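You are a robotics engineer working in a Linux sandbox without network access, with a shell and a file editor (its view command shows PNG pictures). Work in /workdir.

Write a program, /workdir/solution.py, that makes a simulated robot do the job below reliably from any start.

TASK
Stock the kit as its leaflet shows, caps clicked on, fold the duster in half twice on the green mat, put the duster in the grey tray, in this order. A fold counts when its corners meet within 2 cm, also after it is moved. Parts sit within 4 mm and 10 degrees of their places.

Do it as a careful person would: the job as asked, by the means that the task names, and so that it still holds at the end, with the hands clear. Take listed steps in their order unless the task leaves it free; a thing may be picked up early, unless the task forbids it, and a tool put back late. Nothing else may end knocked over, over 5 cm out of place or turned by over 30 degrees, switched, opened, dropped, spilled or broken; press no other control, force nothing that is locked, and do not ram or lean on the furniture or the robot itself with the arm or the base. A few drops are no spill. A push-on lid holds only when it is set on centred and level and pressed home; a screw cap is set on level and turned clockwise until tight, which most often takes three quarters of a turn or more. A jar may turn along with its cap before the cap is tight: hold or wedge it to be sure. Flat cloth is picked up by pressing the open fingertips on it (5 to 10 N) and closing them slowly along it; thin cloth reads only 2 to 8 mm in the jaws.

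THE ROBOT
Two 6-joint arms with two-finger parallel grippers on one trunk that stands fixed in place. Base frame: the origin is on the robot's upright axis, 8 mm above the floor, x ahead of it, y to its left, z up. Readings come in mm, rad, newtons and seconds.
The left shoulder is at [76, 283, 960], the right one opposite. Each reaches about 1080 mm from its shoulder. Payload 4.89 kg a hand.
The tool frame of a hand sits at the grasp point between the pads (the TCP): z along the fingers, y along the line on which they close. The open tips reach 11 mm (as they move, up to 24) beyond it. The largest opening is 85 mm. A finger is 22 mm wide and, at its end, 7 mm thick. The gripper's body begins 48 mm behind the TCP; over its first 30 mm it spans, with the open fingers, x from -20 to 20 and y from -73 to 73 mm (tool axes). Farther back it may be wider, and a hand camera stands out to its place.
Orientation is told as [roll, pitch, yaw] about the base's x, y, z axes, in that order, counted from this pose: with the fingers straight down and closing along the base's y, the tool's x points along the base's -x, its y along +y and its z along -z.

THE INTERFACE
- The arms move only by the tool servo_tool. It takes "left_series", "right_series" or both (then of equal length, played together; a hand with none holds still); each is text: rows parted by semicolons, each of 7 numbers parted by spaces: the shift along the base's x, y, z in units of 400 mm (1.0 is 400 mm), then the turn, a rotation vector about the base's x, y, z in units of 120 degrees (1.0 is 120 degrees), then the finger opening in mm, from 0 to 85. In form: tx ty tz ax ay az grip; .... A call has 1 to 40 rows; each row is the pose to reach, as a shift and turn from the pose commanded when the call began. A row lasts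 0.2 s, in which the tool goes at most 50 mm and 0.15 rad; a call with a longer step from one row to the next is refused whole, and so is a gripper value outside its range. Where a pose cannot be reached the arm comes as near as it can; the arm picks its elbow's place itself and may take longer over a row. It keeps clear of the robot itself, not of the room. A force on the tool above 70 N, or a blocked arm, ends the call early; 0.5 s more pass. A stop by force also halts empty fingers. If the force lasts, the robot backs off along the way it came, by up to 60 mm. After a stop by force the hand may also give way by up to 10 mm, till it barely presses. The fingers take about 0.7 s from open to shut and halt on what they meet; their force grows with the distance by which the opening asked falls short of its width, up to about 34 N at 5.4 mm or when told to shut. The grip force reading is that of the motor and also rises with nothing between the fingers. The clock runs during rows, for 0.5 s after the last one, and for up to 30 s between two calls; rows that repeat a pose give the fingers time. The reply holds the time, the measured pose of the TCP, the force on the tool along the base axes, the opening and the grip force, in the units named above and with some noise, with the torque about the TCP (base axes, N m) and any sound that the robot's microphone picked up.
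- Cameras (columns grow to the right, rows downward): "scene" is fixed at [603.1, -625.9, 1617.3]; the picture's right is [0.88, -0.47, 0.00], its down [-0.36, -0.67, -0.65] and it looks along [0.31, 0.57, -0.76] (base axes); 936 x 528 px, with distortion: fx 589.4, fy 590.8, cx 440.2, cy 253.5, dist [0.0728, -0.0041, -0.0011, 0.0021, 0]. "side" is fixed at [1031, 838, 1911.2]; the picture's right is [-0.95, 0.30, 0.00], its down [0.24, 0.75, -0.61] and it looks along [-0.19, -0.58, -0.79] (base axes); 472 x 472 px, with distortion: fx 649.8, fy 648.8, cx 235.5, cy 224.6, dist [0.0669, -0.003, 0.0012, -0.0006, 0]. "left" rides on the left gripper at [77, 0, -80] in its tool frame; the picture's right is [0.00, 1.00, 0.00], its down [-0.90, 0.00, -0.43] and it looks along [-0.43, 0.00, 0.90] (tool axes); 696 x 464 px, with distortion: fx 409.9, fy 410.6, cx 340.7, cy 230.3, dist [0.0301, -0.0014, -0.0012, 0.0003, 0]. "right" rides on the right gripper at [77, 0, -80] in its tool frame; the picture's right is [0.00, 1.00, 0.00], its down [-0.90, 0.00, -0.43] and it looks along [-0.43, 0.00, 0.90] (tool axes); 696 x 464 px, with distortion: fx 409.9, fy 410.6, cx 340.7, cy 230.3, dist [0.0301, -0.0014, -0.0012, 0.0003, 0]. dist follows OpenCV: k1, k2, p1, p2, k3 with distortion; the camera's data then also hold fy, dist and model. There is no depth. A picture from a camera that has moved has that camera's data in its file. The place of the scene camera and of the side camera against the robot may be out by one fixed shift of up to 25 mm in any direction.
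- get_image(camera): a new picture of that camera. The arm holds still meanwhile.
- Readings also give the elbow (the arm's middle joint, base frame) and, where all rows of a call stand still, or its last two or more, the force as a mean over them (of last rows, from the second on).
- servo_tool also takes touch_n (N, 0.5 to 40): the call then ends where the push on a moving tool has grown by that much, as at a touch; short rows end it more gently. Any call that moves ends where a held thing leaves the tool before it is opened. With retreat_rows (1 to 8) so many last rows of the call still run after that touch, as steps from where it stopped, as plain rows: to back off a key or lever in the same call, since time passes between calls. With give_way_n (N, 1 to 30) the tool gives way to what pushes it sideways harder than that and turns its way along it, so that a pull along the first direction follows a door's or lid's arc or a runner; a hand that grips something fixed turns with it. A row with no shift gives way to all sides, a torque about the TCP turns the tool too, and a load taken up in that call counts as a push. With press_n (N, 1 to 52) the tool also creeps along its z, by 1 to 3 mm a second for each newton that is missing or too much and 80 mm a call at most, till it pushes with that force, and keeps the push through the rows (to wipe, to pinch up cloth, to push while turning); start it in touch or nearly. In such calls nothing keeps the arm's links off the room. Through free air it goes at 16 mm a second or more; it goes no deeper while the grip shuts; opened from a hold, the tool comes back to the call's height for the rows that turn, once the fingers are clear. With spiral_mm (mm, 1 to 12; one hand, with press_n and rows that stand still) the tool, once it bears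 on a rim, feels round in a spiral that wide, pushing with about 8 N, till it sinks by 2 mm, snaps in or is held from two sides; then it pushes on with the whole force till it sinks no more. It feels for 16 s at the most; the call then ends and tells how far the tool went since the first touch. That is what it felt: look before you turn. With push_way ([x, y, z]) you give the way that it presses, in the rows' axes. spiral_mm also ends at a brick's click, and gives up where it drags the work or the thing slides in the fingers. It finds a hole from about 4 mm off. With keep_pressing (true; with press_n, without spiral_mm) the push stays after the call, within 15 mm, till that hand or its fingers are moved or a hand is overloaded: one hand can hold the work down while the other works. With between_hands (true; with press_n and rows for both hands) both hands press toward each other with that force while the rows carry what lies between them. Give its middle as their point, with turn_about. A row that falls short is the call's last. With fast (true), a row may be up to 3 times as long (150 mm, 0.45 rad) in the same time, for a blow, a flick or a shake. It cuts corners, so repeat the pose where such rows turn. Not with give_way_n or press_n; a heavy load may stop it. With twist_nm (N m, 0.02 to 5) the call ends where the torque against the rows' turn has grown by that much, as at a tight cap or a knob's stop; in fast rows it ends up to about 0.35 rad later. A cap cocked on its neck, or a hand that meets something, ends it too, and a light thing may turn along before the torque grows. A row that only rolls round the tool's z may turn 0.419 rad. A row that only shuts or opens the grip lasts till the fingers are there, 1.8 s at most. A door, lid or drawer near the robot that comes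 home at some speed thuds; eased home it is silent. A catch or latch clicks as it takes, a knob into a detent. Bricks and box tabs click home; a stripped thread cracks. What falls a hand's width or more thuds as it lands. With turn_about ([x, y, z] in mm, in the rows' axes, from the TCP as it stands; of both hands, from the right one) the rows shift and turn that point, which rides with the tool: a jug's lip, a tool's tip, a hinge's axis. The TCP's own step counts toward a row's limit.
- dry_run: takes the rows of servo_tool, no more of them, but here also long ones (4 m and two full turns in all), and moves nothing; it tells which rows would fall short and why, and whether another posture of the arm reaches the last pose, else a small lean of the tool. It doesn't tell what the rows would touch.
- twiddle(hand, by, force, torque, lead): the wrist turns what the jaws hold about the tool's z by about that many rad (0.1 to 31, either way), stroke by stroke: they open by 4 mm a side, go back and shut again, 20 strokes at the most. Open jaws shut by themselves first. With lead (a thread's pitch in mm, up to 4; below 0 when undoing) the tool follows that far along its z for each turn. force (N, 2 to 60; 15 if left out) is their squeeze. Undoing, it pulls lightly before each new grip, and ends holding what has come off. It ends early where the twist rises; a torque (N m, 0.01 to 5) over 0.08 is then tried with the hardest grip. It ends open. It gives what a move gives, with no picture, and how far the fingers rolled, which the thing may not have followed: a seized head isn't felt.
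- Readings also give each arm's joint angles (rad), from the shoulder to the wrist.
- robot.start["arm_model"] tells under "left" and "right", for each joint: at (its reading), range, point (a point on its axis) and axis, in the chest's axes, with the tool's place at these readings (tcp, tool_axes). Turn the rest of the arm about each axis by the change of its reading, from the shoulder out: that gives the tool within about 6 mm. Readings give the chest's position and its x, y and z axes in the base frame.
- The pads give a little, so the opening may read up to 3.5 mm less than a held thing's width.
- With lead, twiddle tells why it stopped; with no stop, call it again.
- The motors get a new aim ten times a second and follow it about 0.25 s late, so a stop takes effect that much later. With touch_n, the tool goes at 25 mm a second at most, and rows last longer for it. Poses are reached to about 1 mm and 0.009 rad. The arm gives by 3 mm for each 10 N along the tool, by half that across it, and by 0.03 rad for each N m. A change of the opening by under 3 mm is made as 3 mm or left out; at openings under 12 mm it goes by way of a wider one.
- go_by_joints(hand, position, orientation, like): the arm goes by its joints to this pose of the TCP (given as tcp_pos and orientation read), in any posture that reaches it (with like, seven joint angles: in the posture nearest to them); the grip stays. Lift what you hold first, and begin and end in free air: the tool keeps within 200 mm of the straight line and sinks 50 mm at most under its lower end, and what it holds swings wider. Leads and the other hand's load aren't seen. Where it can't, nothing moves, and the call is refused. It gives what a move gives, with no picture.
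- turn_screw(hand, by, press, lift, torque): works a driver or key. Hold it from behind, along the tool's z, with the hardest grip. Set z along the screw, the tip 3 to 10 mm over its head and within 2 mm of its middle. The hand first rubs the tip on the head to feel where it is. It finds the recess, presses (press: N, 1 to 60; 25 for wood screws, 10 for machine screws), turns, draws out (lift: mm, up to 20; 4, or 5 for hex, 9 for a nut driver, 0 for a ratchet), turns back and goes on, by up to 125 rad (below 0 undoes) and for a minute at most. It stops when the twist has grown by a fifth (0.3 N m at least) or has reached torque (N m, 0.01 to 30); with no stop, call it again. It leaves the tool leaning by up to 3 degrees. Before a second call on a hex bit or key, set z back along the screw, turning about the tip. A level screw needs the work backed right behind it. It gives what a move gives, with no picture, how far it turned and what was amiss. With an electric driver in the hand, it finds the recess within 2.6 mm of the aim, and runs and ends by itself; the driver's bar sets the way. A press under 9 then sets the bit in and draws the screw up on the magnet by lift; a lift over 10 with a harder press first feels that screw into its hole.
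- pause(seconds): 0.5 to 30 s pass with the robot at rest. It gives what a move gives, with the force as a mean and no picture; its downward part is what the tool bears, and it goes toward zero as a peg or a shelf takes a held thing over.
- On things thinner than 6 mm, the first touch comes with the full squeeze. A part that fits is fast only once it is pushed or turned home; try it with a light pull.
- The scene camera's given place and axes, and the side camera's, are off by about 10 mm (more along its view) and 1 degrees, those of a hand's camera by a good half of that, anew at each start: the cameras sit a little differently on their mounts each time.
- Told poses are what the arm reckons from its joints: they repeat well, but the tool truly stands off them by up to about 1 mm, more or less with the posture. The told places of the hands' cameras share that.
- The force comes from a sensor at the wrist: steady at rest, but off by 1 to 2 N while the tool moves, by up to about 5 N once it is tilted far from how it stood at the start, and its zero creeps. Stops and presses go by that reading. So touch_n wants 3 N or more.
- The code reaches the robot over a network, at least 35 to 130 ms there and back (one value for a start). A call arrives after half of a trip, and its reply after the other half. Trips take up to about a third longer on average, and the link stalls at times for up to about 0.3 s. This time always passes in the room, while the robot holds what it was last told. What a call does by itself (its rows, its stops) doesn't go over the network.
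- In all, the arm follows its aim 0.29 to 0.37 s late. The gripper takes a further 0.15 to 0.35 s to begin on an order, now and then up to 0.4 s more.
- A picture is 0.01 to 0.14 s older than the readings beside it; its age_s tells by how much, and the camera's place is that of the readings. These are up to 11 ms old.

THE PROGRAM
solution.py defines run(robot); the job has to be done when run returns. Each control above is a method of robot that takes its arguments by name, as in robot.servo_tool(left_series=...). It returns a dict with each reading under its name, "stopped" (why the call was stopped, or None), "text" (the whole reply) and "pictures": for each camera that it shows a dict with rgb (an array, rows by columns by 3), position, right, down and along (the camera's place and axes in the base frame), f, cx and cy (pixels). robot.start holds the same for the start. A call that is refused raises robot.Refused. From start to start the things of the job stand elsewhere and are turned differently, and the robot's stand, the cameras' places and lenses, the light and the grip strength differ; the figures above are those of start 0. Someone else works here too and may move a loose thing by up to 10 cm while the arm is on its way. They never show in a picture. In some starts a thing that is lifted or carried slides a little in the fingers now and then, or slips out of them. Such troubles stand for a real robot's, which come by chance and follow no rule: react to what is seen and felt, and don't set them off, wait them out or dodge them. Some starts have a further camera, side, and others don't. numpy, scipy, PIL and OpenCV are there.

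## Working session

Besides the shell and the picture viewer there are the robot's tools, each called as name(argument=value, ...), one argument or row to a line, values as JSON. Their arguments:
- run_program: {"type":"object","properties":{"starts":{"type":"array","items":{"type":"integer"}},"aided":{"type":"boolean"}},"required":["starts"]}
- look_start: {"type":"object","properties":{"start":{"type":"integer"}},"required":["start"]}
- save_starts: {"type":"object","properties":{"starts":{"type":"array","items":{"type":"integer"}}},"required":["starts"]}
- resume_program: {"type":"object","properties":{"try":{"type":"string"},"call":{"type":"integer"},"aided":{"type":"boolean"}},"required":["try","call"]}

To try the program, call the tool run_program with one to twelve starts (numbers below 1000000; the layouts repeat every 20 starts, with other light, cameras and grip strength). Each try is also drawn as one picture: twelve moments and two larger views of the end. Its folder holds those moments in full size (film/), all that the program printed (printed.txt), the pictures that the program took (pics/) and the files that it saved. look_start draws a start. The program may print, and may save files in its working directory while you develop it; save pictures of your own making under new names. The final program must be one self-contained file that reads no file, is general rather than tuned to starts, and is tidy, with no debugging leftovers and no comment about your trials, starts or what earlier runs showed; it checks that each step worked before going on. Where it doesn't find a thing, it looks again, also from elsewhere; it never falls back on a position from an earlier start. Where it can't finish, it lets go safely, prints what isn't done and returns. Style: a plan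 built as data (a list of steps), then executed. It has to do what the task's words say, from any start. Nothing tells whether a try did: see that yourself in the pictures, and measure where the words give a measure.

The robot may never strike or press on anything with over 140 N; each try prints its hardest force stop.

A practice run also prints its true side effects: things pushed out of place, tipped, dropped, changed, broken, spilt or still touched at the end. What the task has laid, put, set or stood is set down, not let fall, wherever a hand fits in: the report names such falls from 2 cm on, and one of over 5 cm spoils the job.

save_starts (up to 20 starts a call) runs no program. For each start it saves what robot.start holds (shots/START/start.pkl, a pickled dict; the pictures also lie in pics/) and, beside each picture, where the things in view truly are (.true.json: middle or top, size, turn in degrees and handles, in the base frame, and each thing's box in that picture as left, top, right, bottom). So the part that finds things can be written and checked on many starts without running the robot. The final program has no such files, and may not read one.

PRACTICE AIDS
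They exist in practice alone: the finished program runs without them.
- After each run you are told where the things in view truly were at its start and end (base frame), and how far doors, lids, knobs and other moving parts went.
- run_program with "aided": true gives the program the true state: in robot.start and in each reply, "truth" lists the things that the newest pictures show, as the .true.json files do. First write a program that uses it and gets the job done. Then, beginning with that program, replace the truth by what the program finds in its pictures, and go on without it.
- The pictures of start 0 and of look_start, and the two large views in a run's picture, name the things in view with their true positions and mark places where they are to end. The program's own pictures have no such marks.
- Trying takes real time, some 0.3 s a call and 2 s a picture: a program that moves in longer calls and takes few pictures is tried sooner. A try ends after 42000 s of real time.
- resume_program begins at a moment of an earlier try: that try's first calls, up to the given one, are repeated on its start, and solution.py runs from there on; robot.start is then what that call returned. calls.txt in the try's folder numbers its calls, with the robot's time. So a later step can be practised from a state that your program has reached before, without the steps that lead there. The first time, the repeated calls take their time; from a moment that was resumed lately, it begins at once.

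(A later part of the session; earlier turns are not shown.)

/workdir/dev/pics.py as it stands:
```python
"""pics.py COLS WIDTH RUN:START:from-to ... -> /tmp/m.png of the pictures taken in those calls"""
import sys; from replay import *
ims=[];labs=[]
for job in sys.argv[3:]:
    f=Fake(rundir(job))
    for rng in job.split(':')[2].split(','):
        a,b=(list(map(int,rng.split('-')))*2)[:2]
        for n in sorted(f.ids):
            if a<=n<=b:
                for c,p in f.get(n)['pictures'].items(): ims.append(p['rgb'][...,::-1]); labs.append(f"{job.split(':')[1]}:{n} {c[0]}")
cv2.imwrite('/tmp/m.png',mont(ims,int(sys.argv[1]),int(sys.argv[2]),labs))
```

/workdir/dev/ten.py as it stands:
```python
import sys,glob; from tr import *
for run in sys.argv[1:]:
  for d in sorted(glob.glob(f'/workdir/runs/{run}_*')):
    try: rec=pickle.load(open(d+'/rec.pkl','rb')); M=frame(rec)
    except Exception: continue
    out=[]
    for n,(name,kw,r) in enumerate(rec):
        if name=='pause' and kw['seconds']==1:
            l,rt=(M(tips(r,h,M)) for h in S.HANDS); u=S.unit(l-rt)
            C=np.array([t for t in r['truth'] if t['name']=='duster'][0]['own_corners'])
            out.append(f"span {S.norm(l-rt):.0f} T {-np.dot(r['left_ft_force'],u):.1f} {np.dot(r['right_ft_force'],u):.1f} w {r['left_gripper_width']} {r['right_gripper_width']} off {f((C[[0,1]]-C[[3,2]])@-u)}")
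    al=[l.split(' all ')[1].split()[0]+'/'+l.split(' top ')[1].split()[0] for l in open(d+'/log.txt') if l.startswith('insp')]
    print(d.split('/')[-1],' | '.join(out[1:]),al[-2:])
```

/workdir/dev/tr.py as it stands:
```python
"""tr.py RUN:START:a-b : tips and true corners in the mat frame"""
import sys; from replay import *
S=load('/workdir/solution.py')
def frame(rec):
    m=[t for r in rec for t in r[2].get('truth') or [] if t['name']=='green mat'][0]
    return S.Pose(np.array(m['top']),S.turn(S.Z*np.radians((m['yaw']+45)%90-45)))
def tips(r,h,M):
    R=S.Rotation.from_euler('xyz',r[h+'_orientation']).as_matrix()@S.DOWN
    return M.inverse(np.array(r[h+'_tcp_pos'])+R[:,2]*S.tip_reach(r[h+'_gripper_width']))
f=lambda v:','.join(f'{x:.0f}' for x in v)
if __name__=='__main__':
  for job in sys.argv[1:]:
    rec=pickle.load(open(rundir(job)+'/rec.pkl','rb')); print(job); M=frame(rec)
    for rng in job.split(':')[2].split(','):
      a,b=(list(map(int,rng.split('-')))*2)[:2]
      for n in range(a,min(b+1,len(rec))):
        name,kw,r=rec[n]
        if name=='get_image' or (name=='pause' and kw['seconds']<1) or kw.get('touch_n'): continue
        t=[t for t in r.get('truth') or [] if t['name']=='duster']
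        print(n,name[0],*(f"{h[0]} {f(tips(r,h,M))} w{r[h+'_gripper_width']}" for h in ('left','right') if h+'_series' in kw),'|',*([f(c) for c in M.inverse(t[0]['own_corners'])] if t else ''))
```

run_program(
  starts=[2000,2001,2002,2003,2005,2008,2010,2012,2013,2015,2017,2019],
  aided=true,
)

```text
start 2000: the program ran to its end; ended at 657 s after 396 calls; force stops 0; side effects: none; picture: runs/075_start2000/film.png
truly, at the start (base frame, mm): contact cleaner bottle middle [766.0, 436.0, 783.0], turned -110.0 degrees; screen cleaner bottle middle [599.0, 446.0, 783.0], turned 166.0 degrees; swab tube middle [533.0, 359.0, 783.0], turned -170.0 degrees; soft brush middle [786.0, 356.0, 801.0], turned -92.0 degrees; brass brush middle [846.0, 354.0, 801.0], turned -92.0 degrees; contact pen middle [906.0, 352.0, 798.0], turned -92.0 degrees; bottle cap middle [528.0, 241.0, 752.0], turned 13.0 degrees; bottle cap middle [571.0, 516.0, 752.0], turned 161.0 degrees; bottle cap middle [637.0, 372.0, 752.0], turned 155.0 degrees; pen cap middle [583.0, 360.0, 752.0], turned -120.0 degrees; duster middle [753.0, -199.0, 745.0], its own corners [[556.0, -75.0, 745.0], [620.0, -396.0, 744.0], [946.0, -318.0, 744.0], [885.0, -23.0, 744.0]], 97% lying open; green mat top [753.0, -199.0, 743.0], turned -89.0 degrees; grey tray top [680.0, 159.0, 747.0], turned -89.0 degrees; small microphone middle [582.0, 572.0, 758.0], turned -92.0 degrees; small microphone middle [693.0, 575.0, 758.0], turned -87.0 degrees; spare battery pack middle [564.0, 692.0, 786.0], turned -89.0 degrees
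truly, at the end (base frame, mm): contact cleaner bottle middle [827.0, 257.0, 791.0], turned -92.0 degrees; screen cleaner bottle middle [829.0, 211.0, 791.0], turned 75.0 degrees; swab tube middle [831.0, 169.0, 791.0], turned 100.0 degrees; soft brush middle [832.0, 134.0, 803.0], turned -170.0 degrees; brass brush middle [832.0, 102.0, 803.0], turned -159.0 degrees; contact pen middle [832.0, 66.0, 800.0], turned -178.0 degrees; bottle cap middle [831.0, 169.0, 828.0], turned -46.0 degrees; bottle cap middle [829.0, 211.0, 828.0], turned 58.0 degrees; bottle cap middle [827.0, 257.0, 828.0], turned 106.0 degrees; pen cap middle [832.0, 66.0, 842.0], turned -113.0 degrees; duster middle [675.0, 149.0, 750.0], its own corners [[604.0, 63.0, 748.0], [604.0, 59.0, 753.0], [608.0, 61.0, 751.0], [610.0, 63.0, 749.0]], 26% lying open; green mat top [753.0, -199.0, 743.0], turned -89.0 degrees; grey tray top [680.0, 159.0, 747.0], turned -89.0 degrees; spare battery pack middle [564.0, 692.0, 786.0], turned -89.0 degrees; small microphone middle [582.0, 572.0, 758.0], turned -92.0 degrees; spare battery pack middle [616.0, 693.0, 786.0], turned -89.0 degrees

start 2001: the program ran to its end; ended at 746 s after 436 calls; force stops 0; side effects: none; picture: runs/075_start2001/film.png
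truly, at the start (base frame, mm): contact cleaner bottle middle [448.0, 364.0, 769.0], turned 19.0 degrees; screen cleaner bottle middle [389.0, 259.0, 769.0], turned 105.0 degrees; swab tube middle [682.0, 330.0, 769.0], turned 166.0 degrees; soft brush middle [621.0, 233.0, 787.0], turned -74.0 degrees; brass brush middle [678.0, 249.0, 787.0], turned -74.0 degrees; contact pen middle [736.0, 266.0, 784.0], turned -74.0 degrees; bottle cap middle [721.0, 375.0, 738.0], turned -77.0 degrees; bottle cap middle [626.0, 342.0, 738.0], turned 92.0 degrees; bottle cap middle [441.0, 214.0, 738.0], turned 87.0 degrees; pen cap middle [544.0, 301.0, 738.0], turned 158.0 degrees; duster middle [708.0, -267.0, 731.0], its own corners [[499.0, -164.0, 731.0], [596.0, -477.0, 730.0], [913.0, -365.0, 730.0], [821.0, -78.0, 730.0]], 96% lying open; green mat top [695.0, -284.0, 729.0], turned -83.0 degrees; grey tray top [584.0, 64.0, 733.0], turned -83.0 degrees; brush holder middle [678.0, 249.0, 743.0], turned -74.0 degrees; small microphone middle [664.0, 493.0, 744.0], turned -79.0 degrees; small microphone middle [553.0, 479.0, 744.0], turned -81.0 degrees
truly, at the end (base frame, mm): contact cleaner bottle middle [722.0, 178.0, 777.0], turned 0.0 degrees; screen cleaner bottle middle [727.0, 131.0, 777.0], turned 44.0 degrees; swab tube middle [732.0, 90.0, 777.0], turned 124.0 degrees; soft brush middle [737.0, 56.0, 789.0], turned -134.0 degrees; brass brush middle [741.0, 24.0, 789.0], turned -122.0 degrees; contact pen middle [745.0, -12.0, 786.0], turned -143.0 degrees; bottle cap middle [727.0, 131.0, 814.0], turned -136.0 degrees; bottle cap middle [722.0, 178.0, 814.0], turned 28.0 degrees; bottle cap middle [732.0, 90.0, 814.0], turned 33.0 degrees; pen cap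 middle [745.0, -12.0, 827.0], turned -114.0 degrees; duster middle [580.0, 52.0, 736.0], its own corners [[519.0, -43.0, 734.0], [522.0, -47.0, 739.0], [526.0, -44.0, 737.0], [527.0, -44.0, 735.0]], 26% lying open; green mat top [695.0, -284.0, 729.0], turned -83.0 degrees; grey tray top [584.0, 65.0, 733.0], turned -83.0 degrees; spare battery pack middle [463.0, 588.0, 772.0], turned -83.0 degrees; tall battery pack middle [566.0, 602.0, 791.0], turned -83.0 degrees; spare battery pack middle [411.0, 582.0, 772.0], turned -83.0 degrees

start 2002: the program ran to its end; ended at 692 s after 423 calls; force stops 0; side effects: none; picture: runs/075_start2002/film.png
truly, at the start (base frame, mm): contact cleaner bottle middle [813.0, 485.0, 782.0], turned -166.0 degrees; screen cleaner bottle middle [927.0, 416.0, 782.0], turned 39.0 degrees; swab tube middle [887.0, 474.0, 782.0], turned 114.0 degrees; soft brush middle [786.0, 331.0, 800.0], turned -92.0 degrees; brass brush middle [846.0, 329.0, 800.0], turned -92.0 degrees; contact pen middle [906.0, 327.0, 797.0], turned -92.0 degrees; bottle cap middle [672.0, 409.0, 751.0], turned -81.0 degrees; bottle cap middle [752.0, 422.0, 751.0], turned -167.0 degrees; bottle cap middle [617.0, 511.0, 751.0], turned 50.0 degrees; pen cap middle [598.0, 316.0, 751.0], turned -172.0 degrees; duster middle [728.0, -177.0, 744.0], its own corners [[548.0, -30.0, 744.0], [573.0, -356.0, 743.0], [906.0, -318.0, 743.0], [881.0, -18.0, 743.0]], 96% lying open; green mat top [728.0, -202.0, 742.0], turned -94.0 degrees; grey tray top [687.0, 162.0, 746.0], turned -94.0 degrees; small microphone middle [624.0, 582.0, 757.0], turned -97.0 degrees; small microphone middle [736.0, 574.0, 757.0], turned -92.0 degrees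; brush holder middle [846.0, 329.0, 756.0], turned -92.0 degrees
truly, at the end (base frame, mm): contact cleaner bottle middle [842.0, 245.0, 790.0], turned 158.0 degrees; screen cleaner bottle middle [839.0, 199.0, 790.0], turned -40.0 degrees; swab tube middle [836.0, 157.0, 790.0], turned 13.0 degrees; soft brush middle [834.0, 124.0, 802.0], turned 178.0 degrees; brass brush middle [832.0, 91.0, 802.0], turned -158.0 degrees; contact pen middle [830.0, 55.0, 799.0], turned -168.0 degrees; bottle cap middle [842.0, 245.0, 827.0], turned -161.0 degrees; bottle cap middle [839.0, 199.0, 827.0], turned 115.0 degrees; bottle cap middle [836.0, 157.0, 827.0], turned -46.0 degrees; pen cap middle [830.0, 55.0, 841.0], turned -98.0 degrees; duster middle [679.0, 152.0, 749.0], its own corners [[606.0, 72.0, 747.0], [599.0, 71.0, 752.0], [603.0, 70.0, 750.0], [607.0, 72.0, 749.0]], 26% lying open; green mat top [728.0, -202.0, 742.0], turned -94.0 degrees; grey tray top [687.0, 162.0, 746.0], turned -94.0 degrees; small microphone middle [624.0, 582.0, 757.0], turned -97.0 degrees; spare battery pack middle [616.0, 702.0, 785.0], turned -94.0 degrees; spare battery pack middle [668.0, 699.0, 785.0], turned -94.0 degrees

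start 2003: the program ran to its end; ended at 745 s after 425 calls; force stops 0; side effects: none; picture: runs/075_start2003/film.png
truly, at the start (base frame, mm): contact cleaner bottle middle [672.0, 282.0, 777.0], turned -55.0 degrees; screen cleaner bottle middle [850.0, 323.0, 777.0], turned 22.0 degrees; swab tube middle [835.0, 204.0, 777.0], turned -166.0 degrees; soft brush middle [767.0, 159.0, 795.0], turned -101.0 degrees; brass brush middle [826.0, 148.0, 795.0], turned -101.0 degrees; contact pen middle [885.0, 136.0, 792.0], turned -101.0 degrees; bottle cap middle [530.0, 245.0, 746.0], turned -75.0 degrees; bottle cap middle [705.0, 203.0, 746.0], turned -37.0 degrees; bottle cap middle [719.0, 327.0, 746.0], turned 9.0 degrees; pen cap middle [578.0, 196.0, 746.0], turned 5.0 degrees; duster middle [636.0, -323.0, 740.0], its own corners [[477.0, -153.0, 739.0], [457.0, -480.0, 739.0], [793.0, -487.0, 739.0], [808.0, -186.0, 739.0]], 96% lying open; green mat top [628.0, -344.0, 738.0], turned -102.0 degrees; grey tray top [636.0, 22.0, 741.0], turned -102.0 degrees; small microphone middle [741.0, 424.0, 752.0], turned -100.0 degrees; small microphone middle [632.0, 447.0, 752.0], turned -105.0 degrees; brush holder middle [826.0, 148.0, 751.0], turned -101.0 degrees
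truly, at the end (base frame, mm): contact cleaner bottle middle [802.0, 84.0, 785.0], turned -107.0 degrees; screen cleaner bottle middle [793.0, 40.0, 785.0], turned -62.0 degrees; swab tube middle [784.0, -2.0, 785.0], turned 31.0 degrees; soft brush middle [778.0, -36.0, 797.0], turned -163.0 degrees; brass brush middle [772.0, -68.0, 797.0], turned -166.0 degrees; contact pen middle [764.0, -103.0, 794.0], turned -20.0 degrees; bottle cap middle [784.0, -2.0, 823.0], turned -147.0 degrees; bottle cap middle [793.0, 40.0, 823.0], turned -103.0 degrees; bottle cap middle [802.0, 84.0, 823.0], turned -48.0 degrees; pen cap middle [764.0, -103.0, 836.0], turned -137.0 degrees; duster middle [628.0, 19.0, 745.0], its own corners [[543.0, -49.0, 742.0], [536.0, -52.0, 747.0], [541.0, -53.0, 745.0], [545.0, -52.0, 744.0]], 26% lying open; green mat top [628.0, -344.0, 738.0], turned -102.0 degrees; grey tray top [637.0, 22.0, 741.0], turned -102.0 degrees; spare battery pack middle [641.0, 567.0, 780.0], turned -102.0 degrees; spare battery pack middle [692.0, 557.0, 780.0], turned -102.0 degrees; small microphone middle [632.0, 447.0, 752.0], turned -105.0 degrees

start 2005: the program ran to its end; ended at 677 s after 407 calls; force stops 0; side effects: none; picture: runs/075_start2005/film.png
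truly, at the start (base frame, mm): contact cleaner bottle middle [393.0, 719.0, 784.0], turned 56.0 degrees; screen cleaner bottle middle [656.0, 662.0, 784.0], turned -172.0 degrees; swab tube middle [569.0, 651.0, 784.0], turned 145.0 degrees; soft brush middle [552.0, 573.0, 802.0], turned -75.0 degrees; brass brush middle [610.0, 588.0, 802.0], turned -75.0 degrees; contact pen middle [668.0, 604.0, 799.0], turned -75.0 degrees; bottle cap middle [373.0, 446.0, 753.0], turned 172.0 degrees; bottle cap middle [611.0, 733.0, 753.0], turned 28.0 degrees; bottle cap middle [478.0, 615.0, 753.0], turned -98.0 degrees; pen cap middle [445.0, 561.0, 753.0], turned 56.0 degrees; duster middle [699.0, 55.0, 746.0], its own corners [[478.0, 130.0, 746.0], [616.0, -167.0, 745.0], [915.0, -14.0, 745.0], [786.0, 258.0, 745.0]], 97% lying open; green mat top [690.0, 63.0, 744.0], turned -76.0 degrees; grey tray top [542.0, 397.0, 748.0], turned -76.0 degrees; brush holder middle [610.0, 588.0, 758.0], turned -75.0 degrees; small microphone middle [357.0, 779.0, 758.0], turned -79.0 degrees; small microphone middle [466.0, 806.0, 758.0], turned -74.0 degrees
truly, at the end (base frame, mm): contact cleaner bottle middle [666.0, 524.0, 792.0], turned -5.0 degrees; screen cleaner bottle middle [677.0, 478.0, 792.0], turned -142.0 degrees; swab tube middle [687.0, 439.0, 792.0], turned 2.0 degrees; soft brush middle [695.0, 405.0, 804.0], turned -165.0 degrees; brass brush middle [702.0, 374.0, 804.0], turned -153.0 degrees; contact pen middle [711.0, 339.0, 801.0], turned -168.0 degrees; bottle cap middle [687.0, 439.0, 829.0], turned -133.0 degrees; bottle cap middle [666.0, 524.0, 829.0], turned 44.0 degrees; bottle cap middle [677.0, 478.0, 829.0], turned -56.0 degrees; pen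 cap middle [711.0, 339.0, 842.0], turned -119.0 degrees; duster middle [539.0, 381.0, 752.0], its own corners [[490.0, 288.0, 748.0], [483.0, 286.0, 754.0], [480.0, 283.0, 751.0], [482.0, 284.0, 750.0]], 26% lying open; green mat top [690.0, 63.0, 744.0], turned -76.0 degrees; grey tray top [542.0, 397.0, 748.0], turned -76.0 degrees; brush holder middle [610.0, 588.0, 758.0], turned -75.0 degrees; cleaning kit middle [574.0, 405.0, 764.0], turned -76.0 degrees; small microphone middle [357.0, 779.0, 758.0], turned -79.0 degrees

start 2008: the program ran to its end; ended at 643 s after 388 calls; force stops 0; side effects: none; picture: runs/075_start2008/film.png
truly, at the start (base frame, mm): contact cleaner bottle middle [588.0, 429.0, 779.0], turned 37.0 degrees; screen cleaner bottle middle [489.0, 293.0, 779.0], turned -172.0 degrees; swab tube middle [487.0, 402.0, 779.0], turned -144.0 degrees; soft brush middle [670.0, 255.0, 797.0], turned -74.0 degrees; brass brush middle [727.0, 272.0, 797.0], turned -74.0 degrees; contact pen middle [785.0, 289.0, 794.0], turned -74.0 degrees; bottle cap middle [782.0, 366.0, 748.0], turned -128.0 degrees; bottle cap middle [608.0, 345.0, 748.0], turned 3.0 degrees; bottle cap middle [609.0, 251.0, 748.0], turned -161.0 degrees; pen cap middle [553.0, 362.0, 748.0], turned 36.0 degrees; duster middle [641.0, -256.0, 741.0], its own corners [[444.0, -130.0, 741.0], [507.0, -452.0, 740.0], [833.0, -375.0, 740.0], [774.0, -80.0, 740.0]], 97% lying open; green mat top [641.0, -282.0, 739.0], turned -89.0 degrees; grey tray top [568.0, 77.0, 743.0], turned -89.0 degrees; small microphone middle [581.0, 493.0, 754.0], turned -87.0 degrees; small microphone middle [469.0, 490.0, 754.0], turned -92.0 degrees; tall battery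 pack middle [607.0, 613.0, 801.0], turned -89.0 degrees
truly, at the end (base frame, mm): contact cleaner bottle middle [716.0, 174.0, 787.0], turned 8.0 degrees; screen cleaner bottle middle [717.0, 129.0, 787.0], turned 115.0 degrees; swab tube middle [718.0, 86.0, 787.0], turned 120.0 degrees; soft brush middle [719.0, 52.0, 799.0], turned -140.0 degrees; brass brush middle [719.0, 20.0, 799.0], turned -134.0 degrees; contact pen middle [719.0, -16.0, 796.0], turned -152.0 degrees; bottle cap middle [717.0, 129.0, 824.0], turned -146.0 degrees; bottle cap middle [716.0, 174.0, 824.0], turned -51.0 degrees; bottle cap middle [718.0, 86.0, 824.0], turned 133.0 degrees; pen cap middle [719.0, -16.0, 837.0], turned -126.0 degrees; duster middle [564.0, 66.0, 746.0], its own corners [[496.0, -24.0, 744.0], [498.0, -26.0, 749.0], [503.0, -26.0, 747.0], [503.0, -26.0, 745.0]], 26% lying open; green mat top [641.0, -282.0, 739.0], turned -89.0 degrees; grey tray top [568.0, 77.0, 743.0], turned -89.0 degrees; spare battery pack middle [451.0, 609.0, 782.0], turned -89.0 degrees; spare battery pack middle [503.0, 611.0, 782.0], turned -89.0 degrees; spare battery pack middle [555.0, 612.0, 782.0], turned -89.0 degrees

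start 2010: the program ran to its end; ended at 748 s after 434 calls; force stops 0; side effects: none; picture: runs/075_start2010/film.png
truly, at the start (base frame, mm): contact cleaner bottle middle [713.0, 219.0, 784.0], turned 66.0 degrees; screen cleaner bottle middle [917.0, 216.0, 784.0], turned -80.0 degrees; swab tube middle [872.0, 150.0, 784.0], turned -129.0 degrees; soft brush middle [765.0, 110.0, 802.0], turned -106.0 degrees; brass brush middle [823.0, 93.0, 802.0], turned -106.0 degrees; contact pen middle [880.0, 76.0, 799.0], turned -106.0 degrees; bottle cap middle [650.0, 214.0, 753.0], turned 172.0 degrees; bottle cap middle [638.0, 115.0, 753.0], turned -44.0 degrees; bottle cap middle [586.0, 118.0, 753.0], turned -67.0 degrees; pen cap middle [565.0, -3.0, 753.0], turned 73.0 degrees; duster middle [700.0, -451.0, 747.0], its own corners [[545.0, -277.0, 746.0], [518.0, -603.0, 746.0], [853.0, -617.0, 746.0], [876.0, -316.0, 746.0]], 96% lying open; green mat top [695.0, -442.0, 745.0], turned -102.0 degrees; grey tray top [708.0, -77.0, 748.0], turned -102.0 degrees; spare battery pack middle [718.0, 468.0, 787.0], turned -102.0 degrees; spare battery pack middle [769.0, 457.0, 787.0], turned -102.0 degrees; small microphone middle [708.0, 348.0, 759.0], turned -105.0 degrees
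truly, at the end (base frame, mm): contact cleaner bottle middle [874.0, -16.0, 792.0], turned 48.0 degrees; screen cleaner bottle middle [865.0, -61.0, 792.0], turned -164.0 degrees; swab tube middle [856.0, -102.0, 792.0], turned -141.0 degrees; soft brush middle [848.0, -136.0, 804.0], turned -172.0 degrees; brass brush middle [842.0, -167.0, 804.0], turned -94.0 degrees; contact pen middle [834.0, -203.0, 801.0], turned -90.0 degrees; bottle cap middle [865.0, -61.0, 829.0], turned 105.0 degrees; bottle cap middle [856.0, -102.0, 829.0], turned -110.0 degrees; bottle cap middle [874.0, -16.0, 829.0], turned -67.0 degrees; pen cap middle [834.0, -203.0, 843.0], turned 176.0 degrees; duster middle [697.0, -84.0, 752.0], its own corners [[610.0, -154.0, 749.0], [606.0, -154.0, 753.0], [609.0, -155.0, 752.0], [613.0, -156.0, 750.0]], 26% lying open; green mat top [695.0, -442.0, 745.0], turned -102.0 degrees; grey tray top [708.0, -77.0, 748.0], turned -102.0 degrees; spare battery pack middle [718.0, 468.0, 787.0], turned -102.0 degrees; spare battery pack middle [769.0, 457.0, 787.0], turned -102.0 degrees; small microphone middle [708.0, 348.0, 759.0], turned -105.0 degrees

start 2012: the program ran to its end; ended at 692 s after 402 calls; force stops 0; side effects: none; picture: runs/075_start2012/film.png
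truly, at the start (base frame, mm): contact cleaner bottle middle [540.0, 505.0, 776.0], turned -143.0 degrees; screen cleaner bottle middle [668.0, 554.0, 776.0], turned 175.0 degrees; swab tube middle [608.0, 555.0, 776.0], turned 59.0 degrees; soft brush middle [689.0, 410.0, 794.0], turned -78.0 degrees; brass brush middle [748.0, 422.0, 794.0], turned -78.0 degrees; contact pen middle [806.0, 434.0, 791.0], turned -78.0 degrees; bottle cap middle [484.0, 244.0, 745.0], turned -153.0 degrees; bottle cap middle [577.0, 452.0, 745.0], turned 100.0 degrees; bottle cap middle [524.0, 413.0, 745.0], turned 31.0 degrees; pen cap middle [629.0, 452.0, 745.0], turned -89.0 degrees; duster middle [776.0, -107.0, 738.0], its own corners [[565.0, -7.0, 738.0], [668.0, -318.0, 737.0], [982.0, -201.0, 737.0], [886.0, 85.0, 737.0]], 97% lying open; green mat top [779.0, -134.0, 736.0], turned -80.0 degrees; grey tray top [652.0, 209.0, 740.0], turned -80.0 degrees; brush holder middle [748.0, 422.0, 750.0], turned -78.0 degrees; small microphone middle [601.0, 622.0, 751.0], turned -78.0 degrees; small microphone middle [491.0, 602.0, 751.0], turned -83.0 degrees
truly, at the end (base frame, mm): contact cleaner bottle middle [784.0, 328.0, 784.0], turned -156.0 degrees; screen cleaner bottle middle [791.0, 283.0, 784.0], turned 91.0 degrees; swab tube middle [798.0, 242.0, 784.0], turned -42.0 degrees; soft brush middle [805.0, 207.0, 796.0], turned -157.0 degrees; brass brush middle [810.0, 176.0, 796.0], turned -145.0 degrees; contact pen middle [816.0, 140.0, 793.0], turned -151.0 degrees; bottle cap middle [798.0, 242.0, 821.0], turned 154.0 degrees; bottle cap middle [784.0, 329.0, 821.0], turned 52.0 degrees; bottle cap middle [791.0, 283.0, 821.0], turned -29.0 degrees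; pen cap middle [816.0, 140.0, 835.0], turned -88.0 degrees; duster middle [646.0, 203.0, 743.0], its own corners [[597.0, 104.0, 741.0], [592.0, 101.0, 745.0], [597.0, 102.0, 744.0], [601.0, 105.0, 742.0]], 26% lying open; green mat top [779.0, -134.0, 736.0], turned -80.0 degrees; grey tray top [652.0, 209.0, 740.0], turned -80.0 degrees; small microphone middle [491.0, 602.0, 751.0], turned -83.0 degrees; spare battery pack middle [455.0, 718.0, 779.0], turned -80.0 degrees; spare battery pack middle [506.0, 727.0, 779.0], turned -80.0 degrees

start 2013: the program ran to its end; ended at 696 s after 431 calls; force stops 0; side effects: none; picture: runs/075_start2013/film.png
truly, at the start (base frame, mm): contact cleaner bottle middle [743.0, 351.0, 784.0], turned 115.0 degrees; screen cleaner bottle middle [592.0, 304.0, 784.0], turned -23.0 degrees; swab tube middle [883.0, 256.0, 784.0], turned -154.0 degrees; soft brush middle [730.0, 189.0, 802.0], turned -97.0 degrees; brass brush middle [790.0, 182.0, 802.0], turned -97.0 degrees; contact pen middle [849.0, 174.0, 799.0], turned -97.0 degrees; bottle cap middle [699.0, 265.0, 753.0], turned 20.0 degrees; bottle cap middle [566.0, 374.0, 753.0], turned 105.0 degrees; bottle cap middle [575.0, 222.0, 753.0], turned -23.0 degrees; pen cap middle [801.0, 246.0, 753.0], turned -173.0 degrees; duster middle [630.0, -329.0, 746.0], its own corners [[462.0, -168.0, 746.0], [461.0, -495.0, 745.0], [796.0, -483.0, 746.0], [795.0, -182.0, 745.0]], 97% lying open; green mat top [631.0, -329.0, 745.0], turned -100.0 degrees; grey tray top [631.0, 37.0, 748.0], turned -100.0 degrees; brush holder middle [790.0, 182.0, 758.0], turned -97.0 degrees; small microphone middle [617.0, 462.0, 759.0], turned -103.0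 degrees; cleaning kit middle [663.0, 31.0, 764.0], turned -100.0 degrees
truly, at the end (base frame, mm): contact cleaner bottle middle [795.0, 103.0, 792.0], turned 79.0 degrees; screen cleaner bottle middle [787.0, 58.0, 792.0], turned -106.0 degrees; swab tube middle [780.0, 17.0, 792.0], turned 109.0 degrees; soft brush middle [774.0, -18.0, 804.0], turned -175.0 degrees; brass brush middle [769.0, -49.0, 804.0], turned -163.0 degrees; contact pen middle [761.0, -84.0, 801.0], turned 161.0 degrees; bottle cap middle [795.0, 103.0, 829.0], turned -27.0 degrees; bottle cap middle [780.0, 17.0, 829.0], turned 25.0 degrees; bottle cap middle [787.0, 58.0, 829.0], turned -83.0 degrees; pen cap middle [761.0, -84.0, 843.0], turned -115.0 degrees; duster middle [628.0, 34.0, 751.0], its own corners [[550.0, -43.0, 749.0], [543.0, -46.0, 753.0], [549.0, -46.0, 752.0], [555.0, -45.0, 750.0]], 26% lying open; green mat top [631.0, -329.0, 745.0], turned -100.0 degrees; grey tray top [631.0, 37.0, 748.0], turned -100.0 degrees; spare battery pack middle [623.0, 582.0, 787.0], turned -100.0 degrees; spare battery pack middle [674.0, 573.0, 787.0], turned -100.0 degrees; small microphone middle [617.0, 462.0, 759.0], turned -103.0 degrees

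start 2015: the program ran to its end; ended at 689 s after 434 calls; force stops 0; side effects: none; picture: runs/075_start2015/film.png
truly, at the start (base frame, mm): contact cleaner bottle middle [490.0, 381.0, 784.0], turned -4.0 degrees; screen cleaner bottle middle [425.0, 295.0, 784.0], turned -52.0 degrees; swab tube middle [569.0, 342.0, 784.0], turned 67.0 degrees; soft brush middle [637.0, 391.0, 802.0], turned -89.0 degrees; brass brush middle [697.0, 393.0, 802.0], turned -89.0 degrees; contact pen middle [757.0, 394.0, 799.0], turned -89.0 degrees; bottle cap middle [474.0, 474.0, 753.0], turned 113.0 degrees; bottle cap middle [541.0, 519.0, 753.0], turned 151.0 degrees; bottle cap middle [615.0, 524.0, 753.0], turned -122.0 degrees; pen cap middle [829.0, 468.0, 753.0], turned -83.0 degrees; duster middle [737.0, -159.0, 746.0], its own corners [[529.0, -56.0, 746.0], [625.0, -369.0, 745.0], [942.0, -257.0, 745.0], [850.0, 30.0, 745.0]], 96% lying open; green mat top [726.0, -176.0, 744.0], turned -82.0 degrees; grey tray top [610.0, 171.0, 748.0], turned -82.0 degrees; brush holder middle [697.0, 393.0, 758.0], turned -89.0 degrees; small microphone middle [573.0, 585.0, 759.0], turned -80.0 degrees; small microphone middle [684.0, 601.0, 759.0], turned -78.0 degrees
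truly, at the end (base frame, mm): contact cleaner bottle middle [745.0, 286.0, 792.0], turned -16.0 degrees; screen cleaner bottle middle [752.0, 240.0, 792.0], turned -112.0 degrees; swab tube middle [758.0, 199.0, 792.0], turned -14.0 degrees; soft brush middle [763.0, 165.0, 804.0], turned -168.0 degrees; brass brush middle [768.0, 133.0, 804.0], turned -155.0 degrees; contact pen middle [773.0, 98.0, 801.0], turned -160.0 degrees; bottle cap middle [752.0, 240.0, 829.0], turned 41.0 degrees; bottle cap middle [758.0, 199.0, 829.0], turned 66.0 degrees; bottle cap middle [745.0, 286.0, 829.0], turned 171.0 degrees; pen cap middle [773.0, 98.0, 843.0], turned -25.0 degrees; duster middle [605.0, 161.0, 751.0], its own corners [[553.0, 65.0, 749.0], [548.0, 60.0, 754.0], [553.0, 61.0, 752.0], [557.0, 63.0, 750.0]], 26% lying open; green mat top [726.0, -176.0, 744.0], turned -82.0 degrees; grey tray top [610.0, 171.0, 748.0], turned -82.0 degrees; small microphone middle [462.0, 569.0, 759.0], turned -85.0 degrees; spare battery pack middle [430.0, 686.0, 787.0], turned -82.0 degrees; spare battery pack middle [481.0, 693.0, 787.0], turned -82.0 degrees

start 2017: the program ran to its end; ended at 661 s after 399 calls; force stops 0; side effects: none; picture: runs/075_start2017/film.png
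truly, at the start (base frame, mm): contact cleaner bottle middle [670.0, 396.0, 772.0], turned 18.0 degrees; screen cleaner bottle middle [806.0, 422.0, 772.0], turned 2.0 degrees; swab tube middle [723.0, 390.0, 772.0], turned 104.0 degrees; soft brush middle [641.0, 298.0, 790.0], turned -88.0 degrees; brass brush middle [701.0, 300.0, 790.0], turned -88.0 degrees; contact pen middle [761.0, 302.0, 787.0], turned -88.0 degrees; bottle cap middle [777.0, 364.0, 741.0], turned 106.0 degrees; bottle cap middle [469.0, 274.0, 741.0], turned -22.0 degrees; bottle cap middle [618.0, 386.0, 741.0], turned 22.0 degrees; pen cap middle [566.0, 302.0, 741.0], turned -30.0 degrees; duster middle [671.0, -243.0, 734.0], its own corners [[475.0, -118.0, 734.0], [537.0, -439.0, 733.0], [864.0, -363.0, 733.0], [805.0, -68.0, 733.0]], 97% lying open; green mat top [672.0, -243.0, 732.0], turned -89.0 degrees; grey tray top [601.0, 116.0, 736.0], turned -89.0 degrees; small microphone middle [617.0, 531.0, 747.0], turned -87.0 degrees; small microphone middle [505.0, 530.0, 747.0], turned -92.0 degrees; tall battery pack middle [644.0, 652.0, 794.0], turned -89.0 degrees
truly, at the end (base frame, mm): contact cleaner bottle middle [750.0, 211.0, 780.0], turned 0.0 degrees; screen cleaner bottle middle [750.0, 167.0, 780.0], turned -82.0 degrees; swab tube middle [751.0, 124.0, 780.0], turned 8.0 degrees; soft brush middle [752.0, 89.0, 792.0], turned -160.0 degrees; brass brush middle [752.0, 57.0, 792.0], turned -147.0 degrees; contact pen middle [753.0, 22.0, 789.0], turned -156.0 degrees; bottle cap middle [750.0, 167.0, 817.0], turned -20.0 degrees; bottle cap middle [751.0, 124.0, 817.0], turned -63.0 degrees; bottle cap middle [750.0, 211.0, 817.0], turned -7.0 degrees; pen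 cap middle [753.0, 22.0, 831.0], turned -122.0 degrees; duster middle [593.0, 106.0, 740.0], its own corners [[528.0, 21.0, 737.0], [519.0, 16.0, 742.0], [524.0, 16.0, 740.0], [529.0, 18.0, 739.0]], 26% lying open; green mat top [672.0, -243.0, 732.0], turned -89.0 degrees; grey tray top [601.0, 116.0, 736.0], turned -89.0 degrees; spare battery pack middle [488.0, 649.0, 775.0], turned -89.0 degrees; spare battery pack middle [540.0, 650.0, 775.0], turned -89.0 degrees; small microphone middle [505.0, 530.0, 747.0], turned -92.0 degrees

start 2019: the program ran to its end; ended at 666 s after 399 calls; force stops 0; side effects: none; picture: runs/075_start2019/film.png
truly, at the start (base frame, mm): contact cleaner bottle middle [438.0, 512.0, 785.0], turned 43.0 degrees; screen cleaner bottle middle [536.0, 595.0, 785.0], turned -32.0 degrees; swab tube middle [542.0, 537.0, 785.0], turned 141.0 degrees; soft brush middle [614.0, 462.0, 803.0], turned -91.0 degrees; brass brush middle [674.0, 461.0, 803.0], turned -91.0 degrees; contact pen middle [734.0, 460.0, 800.0], turned -91.0 degrees; bottle cap middle [779.0, 569.0, 754.0], turned -127.0 degrees; bottle cap middle [710.0, 597.0, 754.0], turned -176.0 degrees; bottle cap middle [461.0, 447.0, 754.0], turned 112.0 degrees; pen cap middle [446.0, 622.0, 754.0], turned 98.0 degrees; duster middle [670.0, -63.0, 747.0], its own corners [[466.0, 49.0, 747.0], [550.0, -268.0, 746.0], [871.0, -169.0, 746.0], [791.0, 122.0, 746.0]], 97% lying open; green mat top [670.0, -72.0, 745.0], turned -84.0 degrees; grey tray top [569.0, 279.0, 749.0], turned -84.0 degrees; small microphone middle [437.0, 683.0, 759.0], turned -87.0 degrees; small microphone middle [549.0, 695.0, 759.0], turned -82.0 degrees; brush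 holder middle [674.0, 461.0, 759.0], turned -91.0 degrees
truly, at the end (base frame, mm): contact cleaner bottle middle [708.0, 387.0, 793.0], turned 73.0 degrees; screen cleaner bottle middle [713.0, 342.0, 793.0], turned -146.0 degrees; swab tube middle [718.0, 301.0, 793.0], turned 32.0 degrees; soft brush middle [721.0, 266.0, 805.0], turned -175.0 degrees; brass brush middle [724.0, 235.0, 805.0], turned -167.0 degrees; contact pen middle [728.0, 199.0, 802.0], turned -173.0 degrees; bottle cap middle [713.0, 342.0, 830.0], turned 154.0 degrees; bottle cap middle [708.0, 387.0, 830.0], turned -149.0 degrees; bottle cap middle [718.0, 301.0, 830.0], turned 27.0 degrees; pen cap middle [728.0, 199.0, 843.0], turned -134.0 degrees; duster middle [561.0, 267.0, 752.0], its own corners [[495.0, 178.0, 750.0], [497.0, 173.0, 754.0], [501.0, 174.0, 752.0], [503.0, 176.0, 751.0]], 26% lying open; green mat top [670.0, -72.0, 745.0], turned -84.0 degrees; grey tray top [569.0, 279.0, 749.0], turned -84.0 degrees; small microphone middle [437.0, 683.0, 759.0], turned -87.0 degrees; small microphone middle [549.0, 695.0, 759.0], turned -82.0 degrees; spare battery pack middle [410.0, 801.0, 788.0], turned -84.0 degrees
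```

```bash
cd /workdir/dev; python3 ten.py 075; grep -H -E "SETBACK|FAIL|Not done" ../runs/075*/log.txt | cut -c9-; grep -h gath ../runs/075*/log.txt | cut -c6- | paste -sd' '
```

```text
075_start2000 span 157 T 1.7 1.4 w 1.9 4.5 off -3,-4 ['11/15', '8/17']
075_start2001 span 155 T 1.0 1.3 w 2.9 3.5 off -2,-4 ['12/20', '8/17']
075_start2002 span 155 T 0.0 3.1 w 2.0 3.6 off 3,-3 ['12/21', '9/18']
075_start2003 span 155 T 0.2 1.1 w 2.8 3.5 off 1,-2 ['12/20', '9/20']
075_start2005 span 155 T 4.2 2.5 w 2.8 3.1 off 25,9 ['33/29', '12/29']
075_start2008 span 156 T 0.1 2.4 w 2.8 5.3 off -4,-4 ['11/15', '8/17']
075_start2010 span 161 T 3.0 1.4 w 1.9 4.3 off -2,-5 ['10/19', '8/17']
075_start2012 span 154 T 0.5 1.9 w 2.0 3.2 off -1,-3 ['11/20', '10/18']
075_start2013 span 156 T 2.7 1.9 w 2.0 3.2 off -4,-4 ['13/17', '12/20']
075_start2015 span 156 T 0.4 -0.5 w 2.9 3.1 off -4,-4 ['12/20', '10/20']
075_start2017 span 154 T 2.6 1.5 w 2.0 3.2 off 4,-3 ['16/24', '11/22']
075_start2019 span 158 T 0.8 2.1 w 2.1 4.7 off -6,-4 ['16/20', '8/17']
075_start2001/log.txt:SETBACK 171 the bottle cap is not in the jaws
075_start2003/log.txt:SETBACK 52 the left hand was held up: stopped in row 7 (left hand): the held thing left the tool; the commanded pose is now the measured one
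075_start2010/log.txt:SETBACK 256 the pen cap is not in the jaws
075_start2013/log.txt:SETBACK 174 the bottle cap is not in the jaws
075_start2015/log.txt:SETBACK 269 the left hand was held up: stopped in row 6 (left hand): the held thing left the tool; the commanded pose is now the measured one
gath 29 true_len 304 gath 26 true_len 304 gath 30 true_len 303 gath 27 true_len 303 gath 31 true_len 302 gath 29 true_len 304 gath 28 true_len 305 gath 30 true_len 303 gath 29 true_len 303 gath 30 true_len 302 gath 29 true_len 302 gath 32 true_len 303
```

```bash
cd /workdir/dev; grep -E "^insp|pinch|note" ../runs/075_start2005/log.txt | cut -c1-150; n=$(grep -E "^insp" ../runs/075_start2005/log.txt | awk 'NR==1{a=$2} NR==2{print a"-"$2}'); python3 tr.py 075:2005:$n; for s in 2003 2015; do grep -B2 -A3 SETBACK ../runs/075_start$s/log.txt | cut -c1-130; done; rm -f /tmp/m.png; python3 pics.py 4 500 075:2005:$n
```

```text
note c3,2
note c8,2
 pinch 313 left 2.8 [-26. 145.   0.]
note gath 31 true_len 302
 pinch 322 right 2.8 [  40. -164.    0.]
insp 333 own [[-194,203,4],[-202,-137,4],[-195,-134,2],[-187,198,2]] f1 9 7 all 339 top 11 open 0.51 sides [336,170,336,165] err [[3,0],[-1,3],[0,-4],
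note p -1
note p 22.625
 pinch 347 left 2.8 [-199.   34.    0.]
 pinch 357 right 3.7 [-50.  29.   0.]
insp 369 own [[-130,38,2],[-140,7,4],[-150,14,3],[-146,14,2]] f1 30 12 all 33 top 29 open 0.26 sides [161,165,170,167] err [[0,-3],[2,0],[2,-3],[0,2]]
note N [-10,8] =33= [[-11,-31],[-21,-25],[-16,-25]]
note c1,0
 pinch 383 left 4.0 [-130.  153.    0.]
note c0,-4
 pinch 390 right 4.0 [-14. 155.   0.]
insp 400 own [[-143,267,5],[-150,266,11],[-154,264,8],[-151,265,7]] f1 9 5 all 12 top 29 open 0.26 sides [165,168,170,164] err [[0,-1],[2,-2],[4,1],[3
note N [0,0] =12= [[-7,0],[-11,-2],[-9,-2]]
note 406 The job is done.
075:2005:333-369
334 s r -372,-539,305 w85.2 | -191,203,3 -204,-136,3 -197,-133,1 -184,199,1
335 s l -158,34,58 w35.6 | -191,203,3 -204,-136,3 -197,-133,1 -184,199,1
338 s l -152,34,20 w35.6 | -191,203,3 -204,-136,3 -197,-133,1 -184,199,1
340 s l -130,33,2 w35.6 | -192,194,3 -201,-128,3 -197,-133,1 -184,199,1
341 s l -130,33,25 w35.6 | -191,195,4 -201,-128,3 -197,-133,1 -184,199,1
342 s l -161,34,60 w35.6 | -191,195,4 -201,-128,3 -197,-133,1 -184,199,1
345 s l -199,34,15 w35.6 | -191,195,4 -201,-128,3 -197,-133,1 -184,199,1
347 s l -198,35,1 w2.8 | -198,186,4 -212,-113,3 -207,-119,1 -191,190,1
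348 s l -193,35,37 w2.8 | -201,180,4 -215,-105,2 -211,-111,1 -194,184,1
351 s l -198,35,6 w2.8 | -201,181,4 -215,-106,3 -211,-111,1 -194,184,1
352 s r 10,25,70 w35.6 | -201,181,4 -215,-106,3 -211,-111,1 -194,184,1
355 s r -50,29,14 w35.6 | -201,181,4 -215,-106,3 -211,-111,1 -194,184,1
357 s r -49,29,2 w3.7 | -194,183,4 -208,-110,3 -208,-112,1 -193,184,1
358 s l -155,-61,168 w2.8 r 0,-64,164 w3.1 | -132,-45,18 -152,-68,18 -160,-67,22 -157,-50,18
359 p | -132,-46,18 -152,-70,18 -161,-69,22 -157,-51,18
360 s l -153,163,11 w2.8 r 3,162,11 w3.1 | -130,38,1 -140,6,3 -150,14,2 -146,14,1
361 s l -153,162,11 w2.8 r 3,161,11 w3.1 | -130,38,1 -140,6,3 -150,14,2 -146,14,1
362 s l -203,170,164 w25.7 r 54,166,163 w26.4 | -130,38,1 -140,7,3 -150,14,2 -146,14,1
363 s l -106,528,292 w25.7 | -130,38,1 -140,7,3 -150,14,2 -146,14,1
364 s r -122,97,275 w84.9 | -130,38,1 -140,7,3 -150,14,2 -146,14,1
367 s r 1,86,277 w84.9 | -130,38,1 -140,7,3 -150,14,2 -146,14,1
     ! 52 heard: thud
     ! 52 stopped in row 7 (left hand): the held thing left the tool; the commanded pose is now the measured one
SETBACK 52 the left hand was held up: stopped in row 7 (left hand): the held thing left the tool; the commanded pose is now the me
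  track 57 None [1.   1.   1.   1.   0.94 0.95] [ 0.15 -0.24 -0.31] 0.5  
survey 75 10 
 take 84 white bottle price 0.4 lean 0.0 0.0 [ 0.6  0.2 -1.5] tilt 1/0 30.8 17.3
 take 268 pen cap price 3.9 lean 0.03 0.09 [ 0.4  0.5 -1.1] tilt 90/92 yaw -8.0/-83 18.0 26.7
     ! 269 stopped in row 6 (left hand): the held thing left the tool; the commanded pose is now the measured one
SETBACK 269 the left hand was held up: stopped in row 6 (left hand): the held thing left the tool; the commanded pose is now the m
  track 274 None [0.96 1.   0.85 0.67 0.79 0.59] [ 0.95  0.73 -1.07] 0.1  
survey 292 1 
  bore 295 1.04 [ 0.5 -0.2 -1.6] tilt 0/180
```

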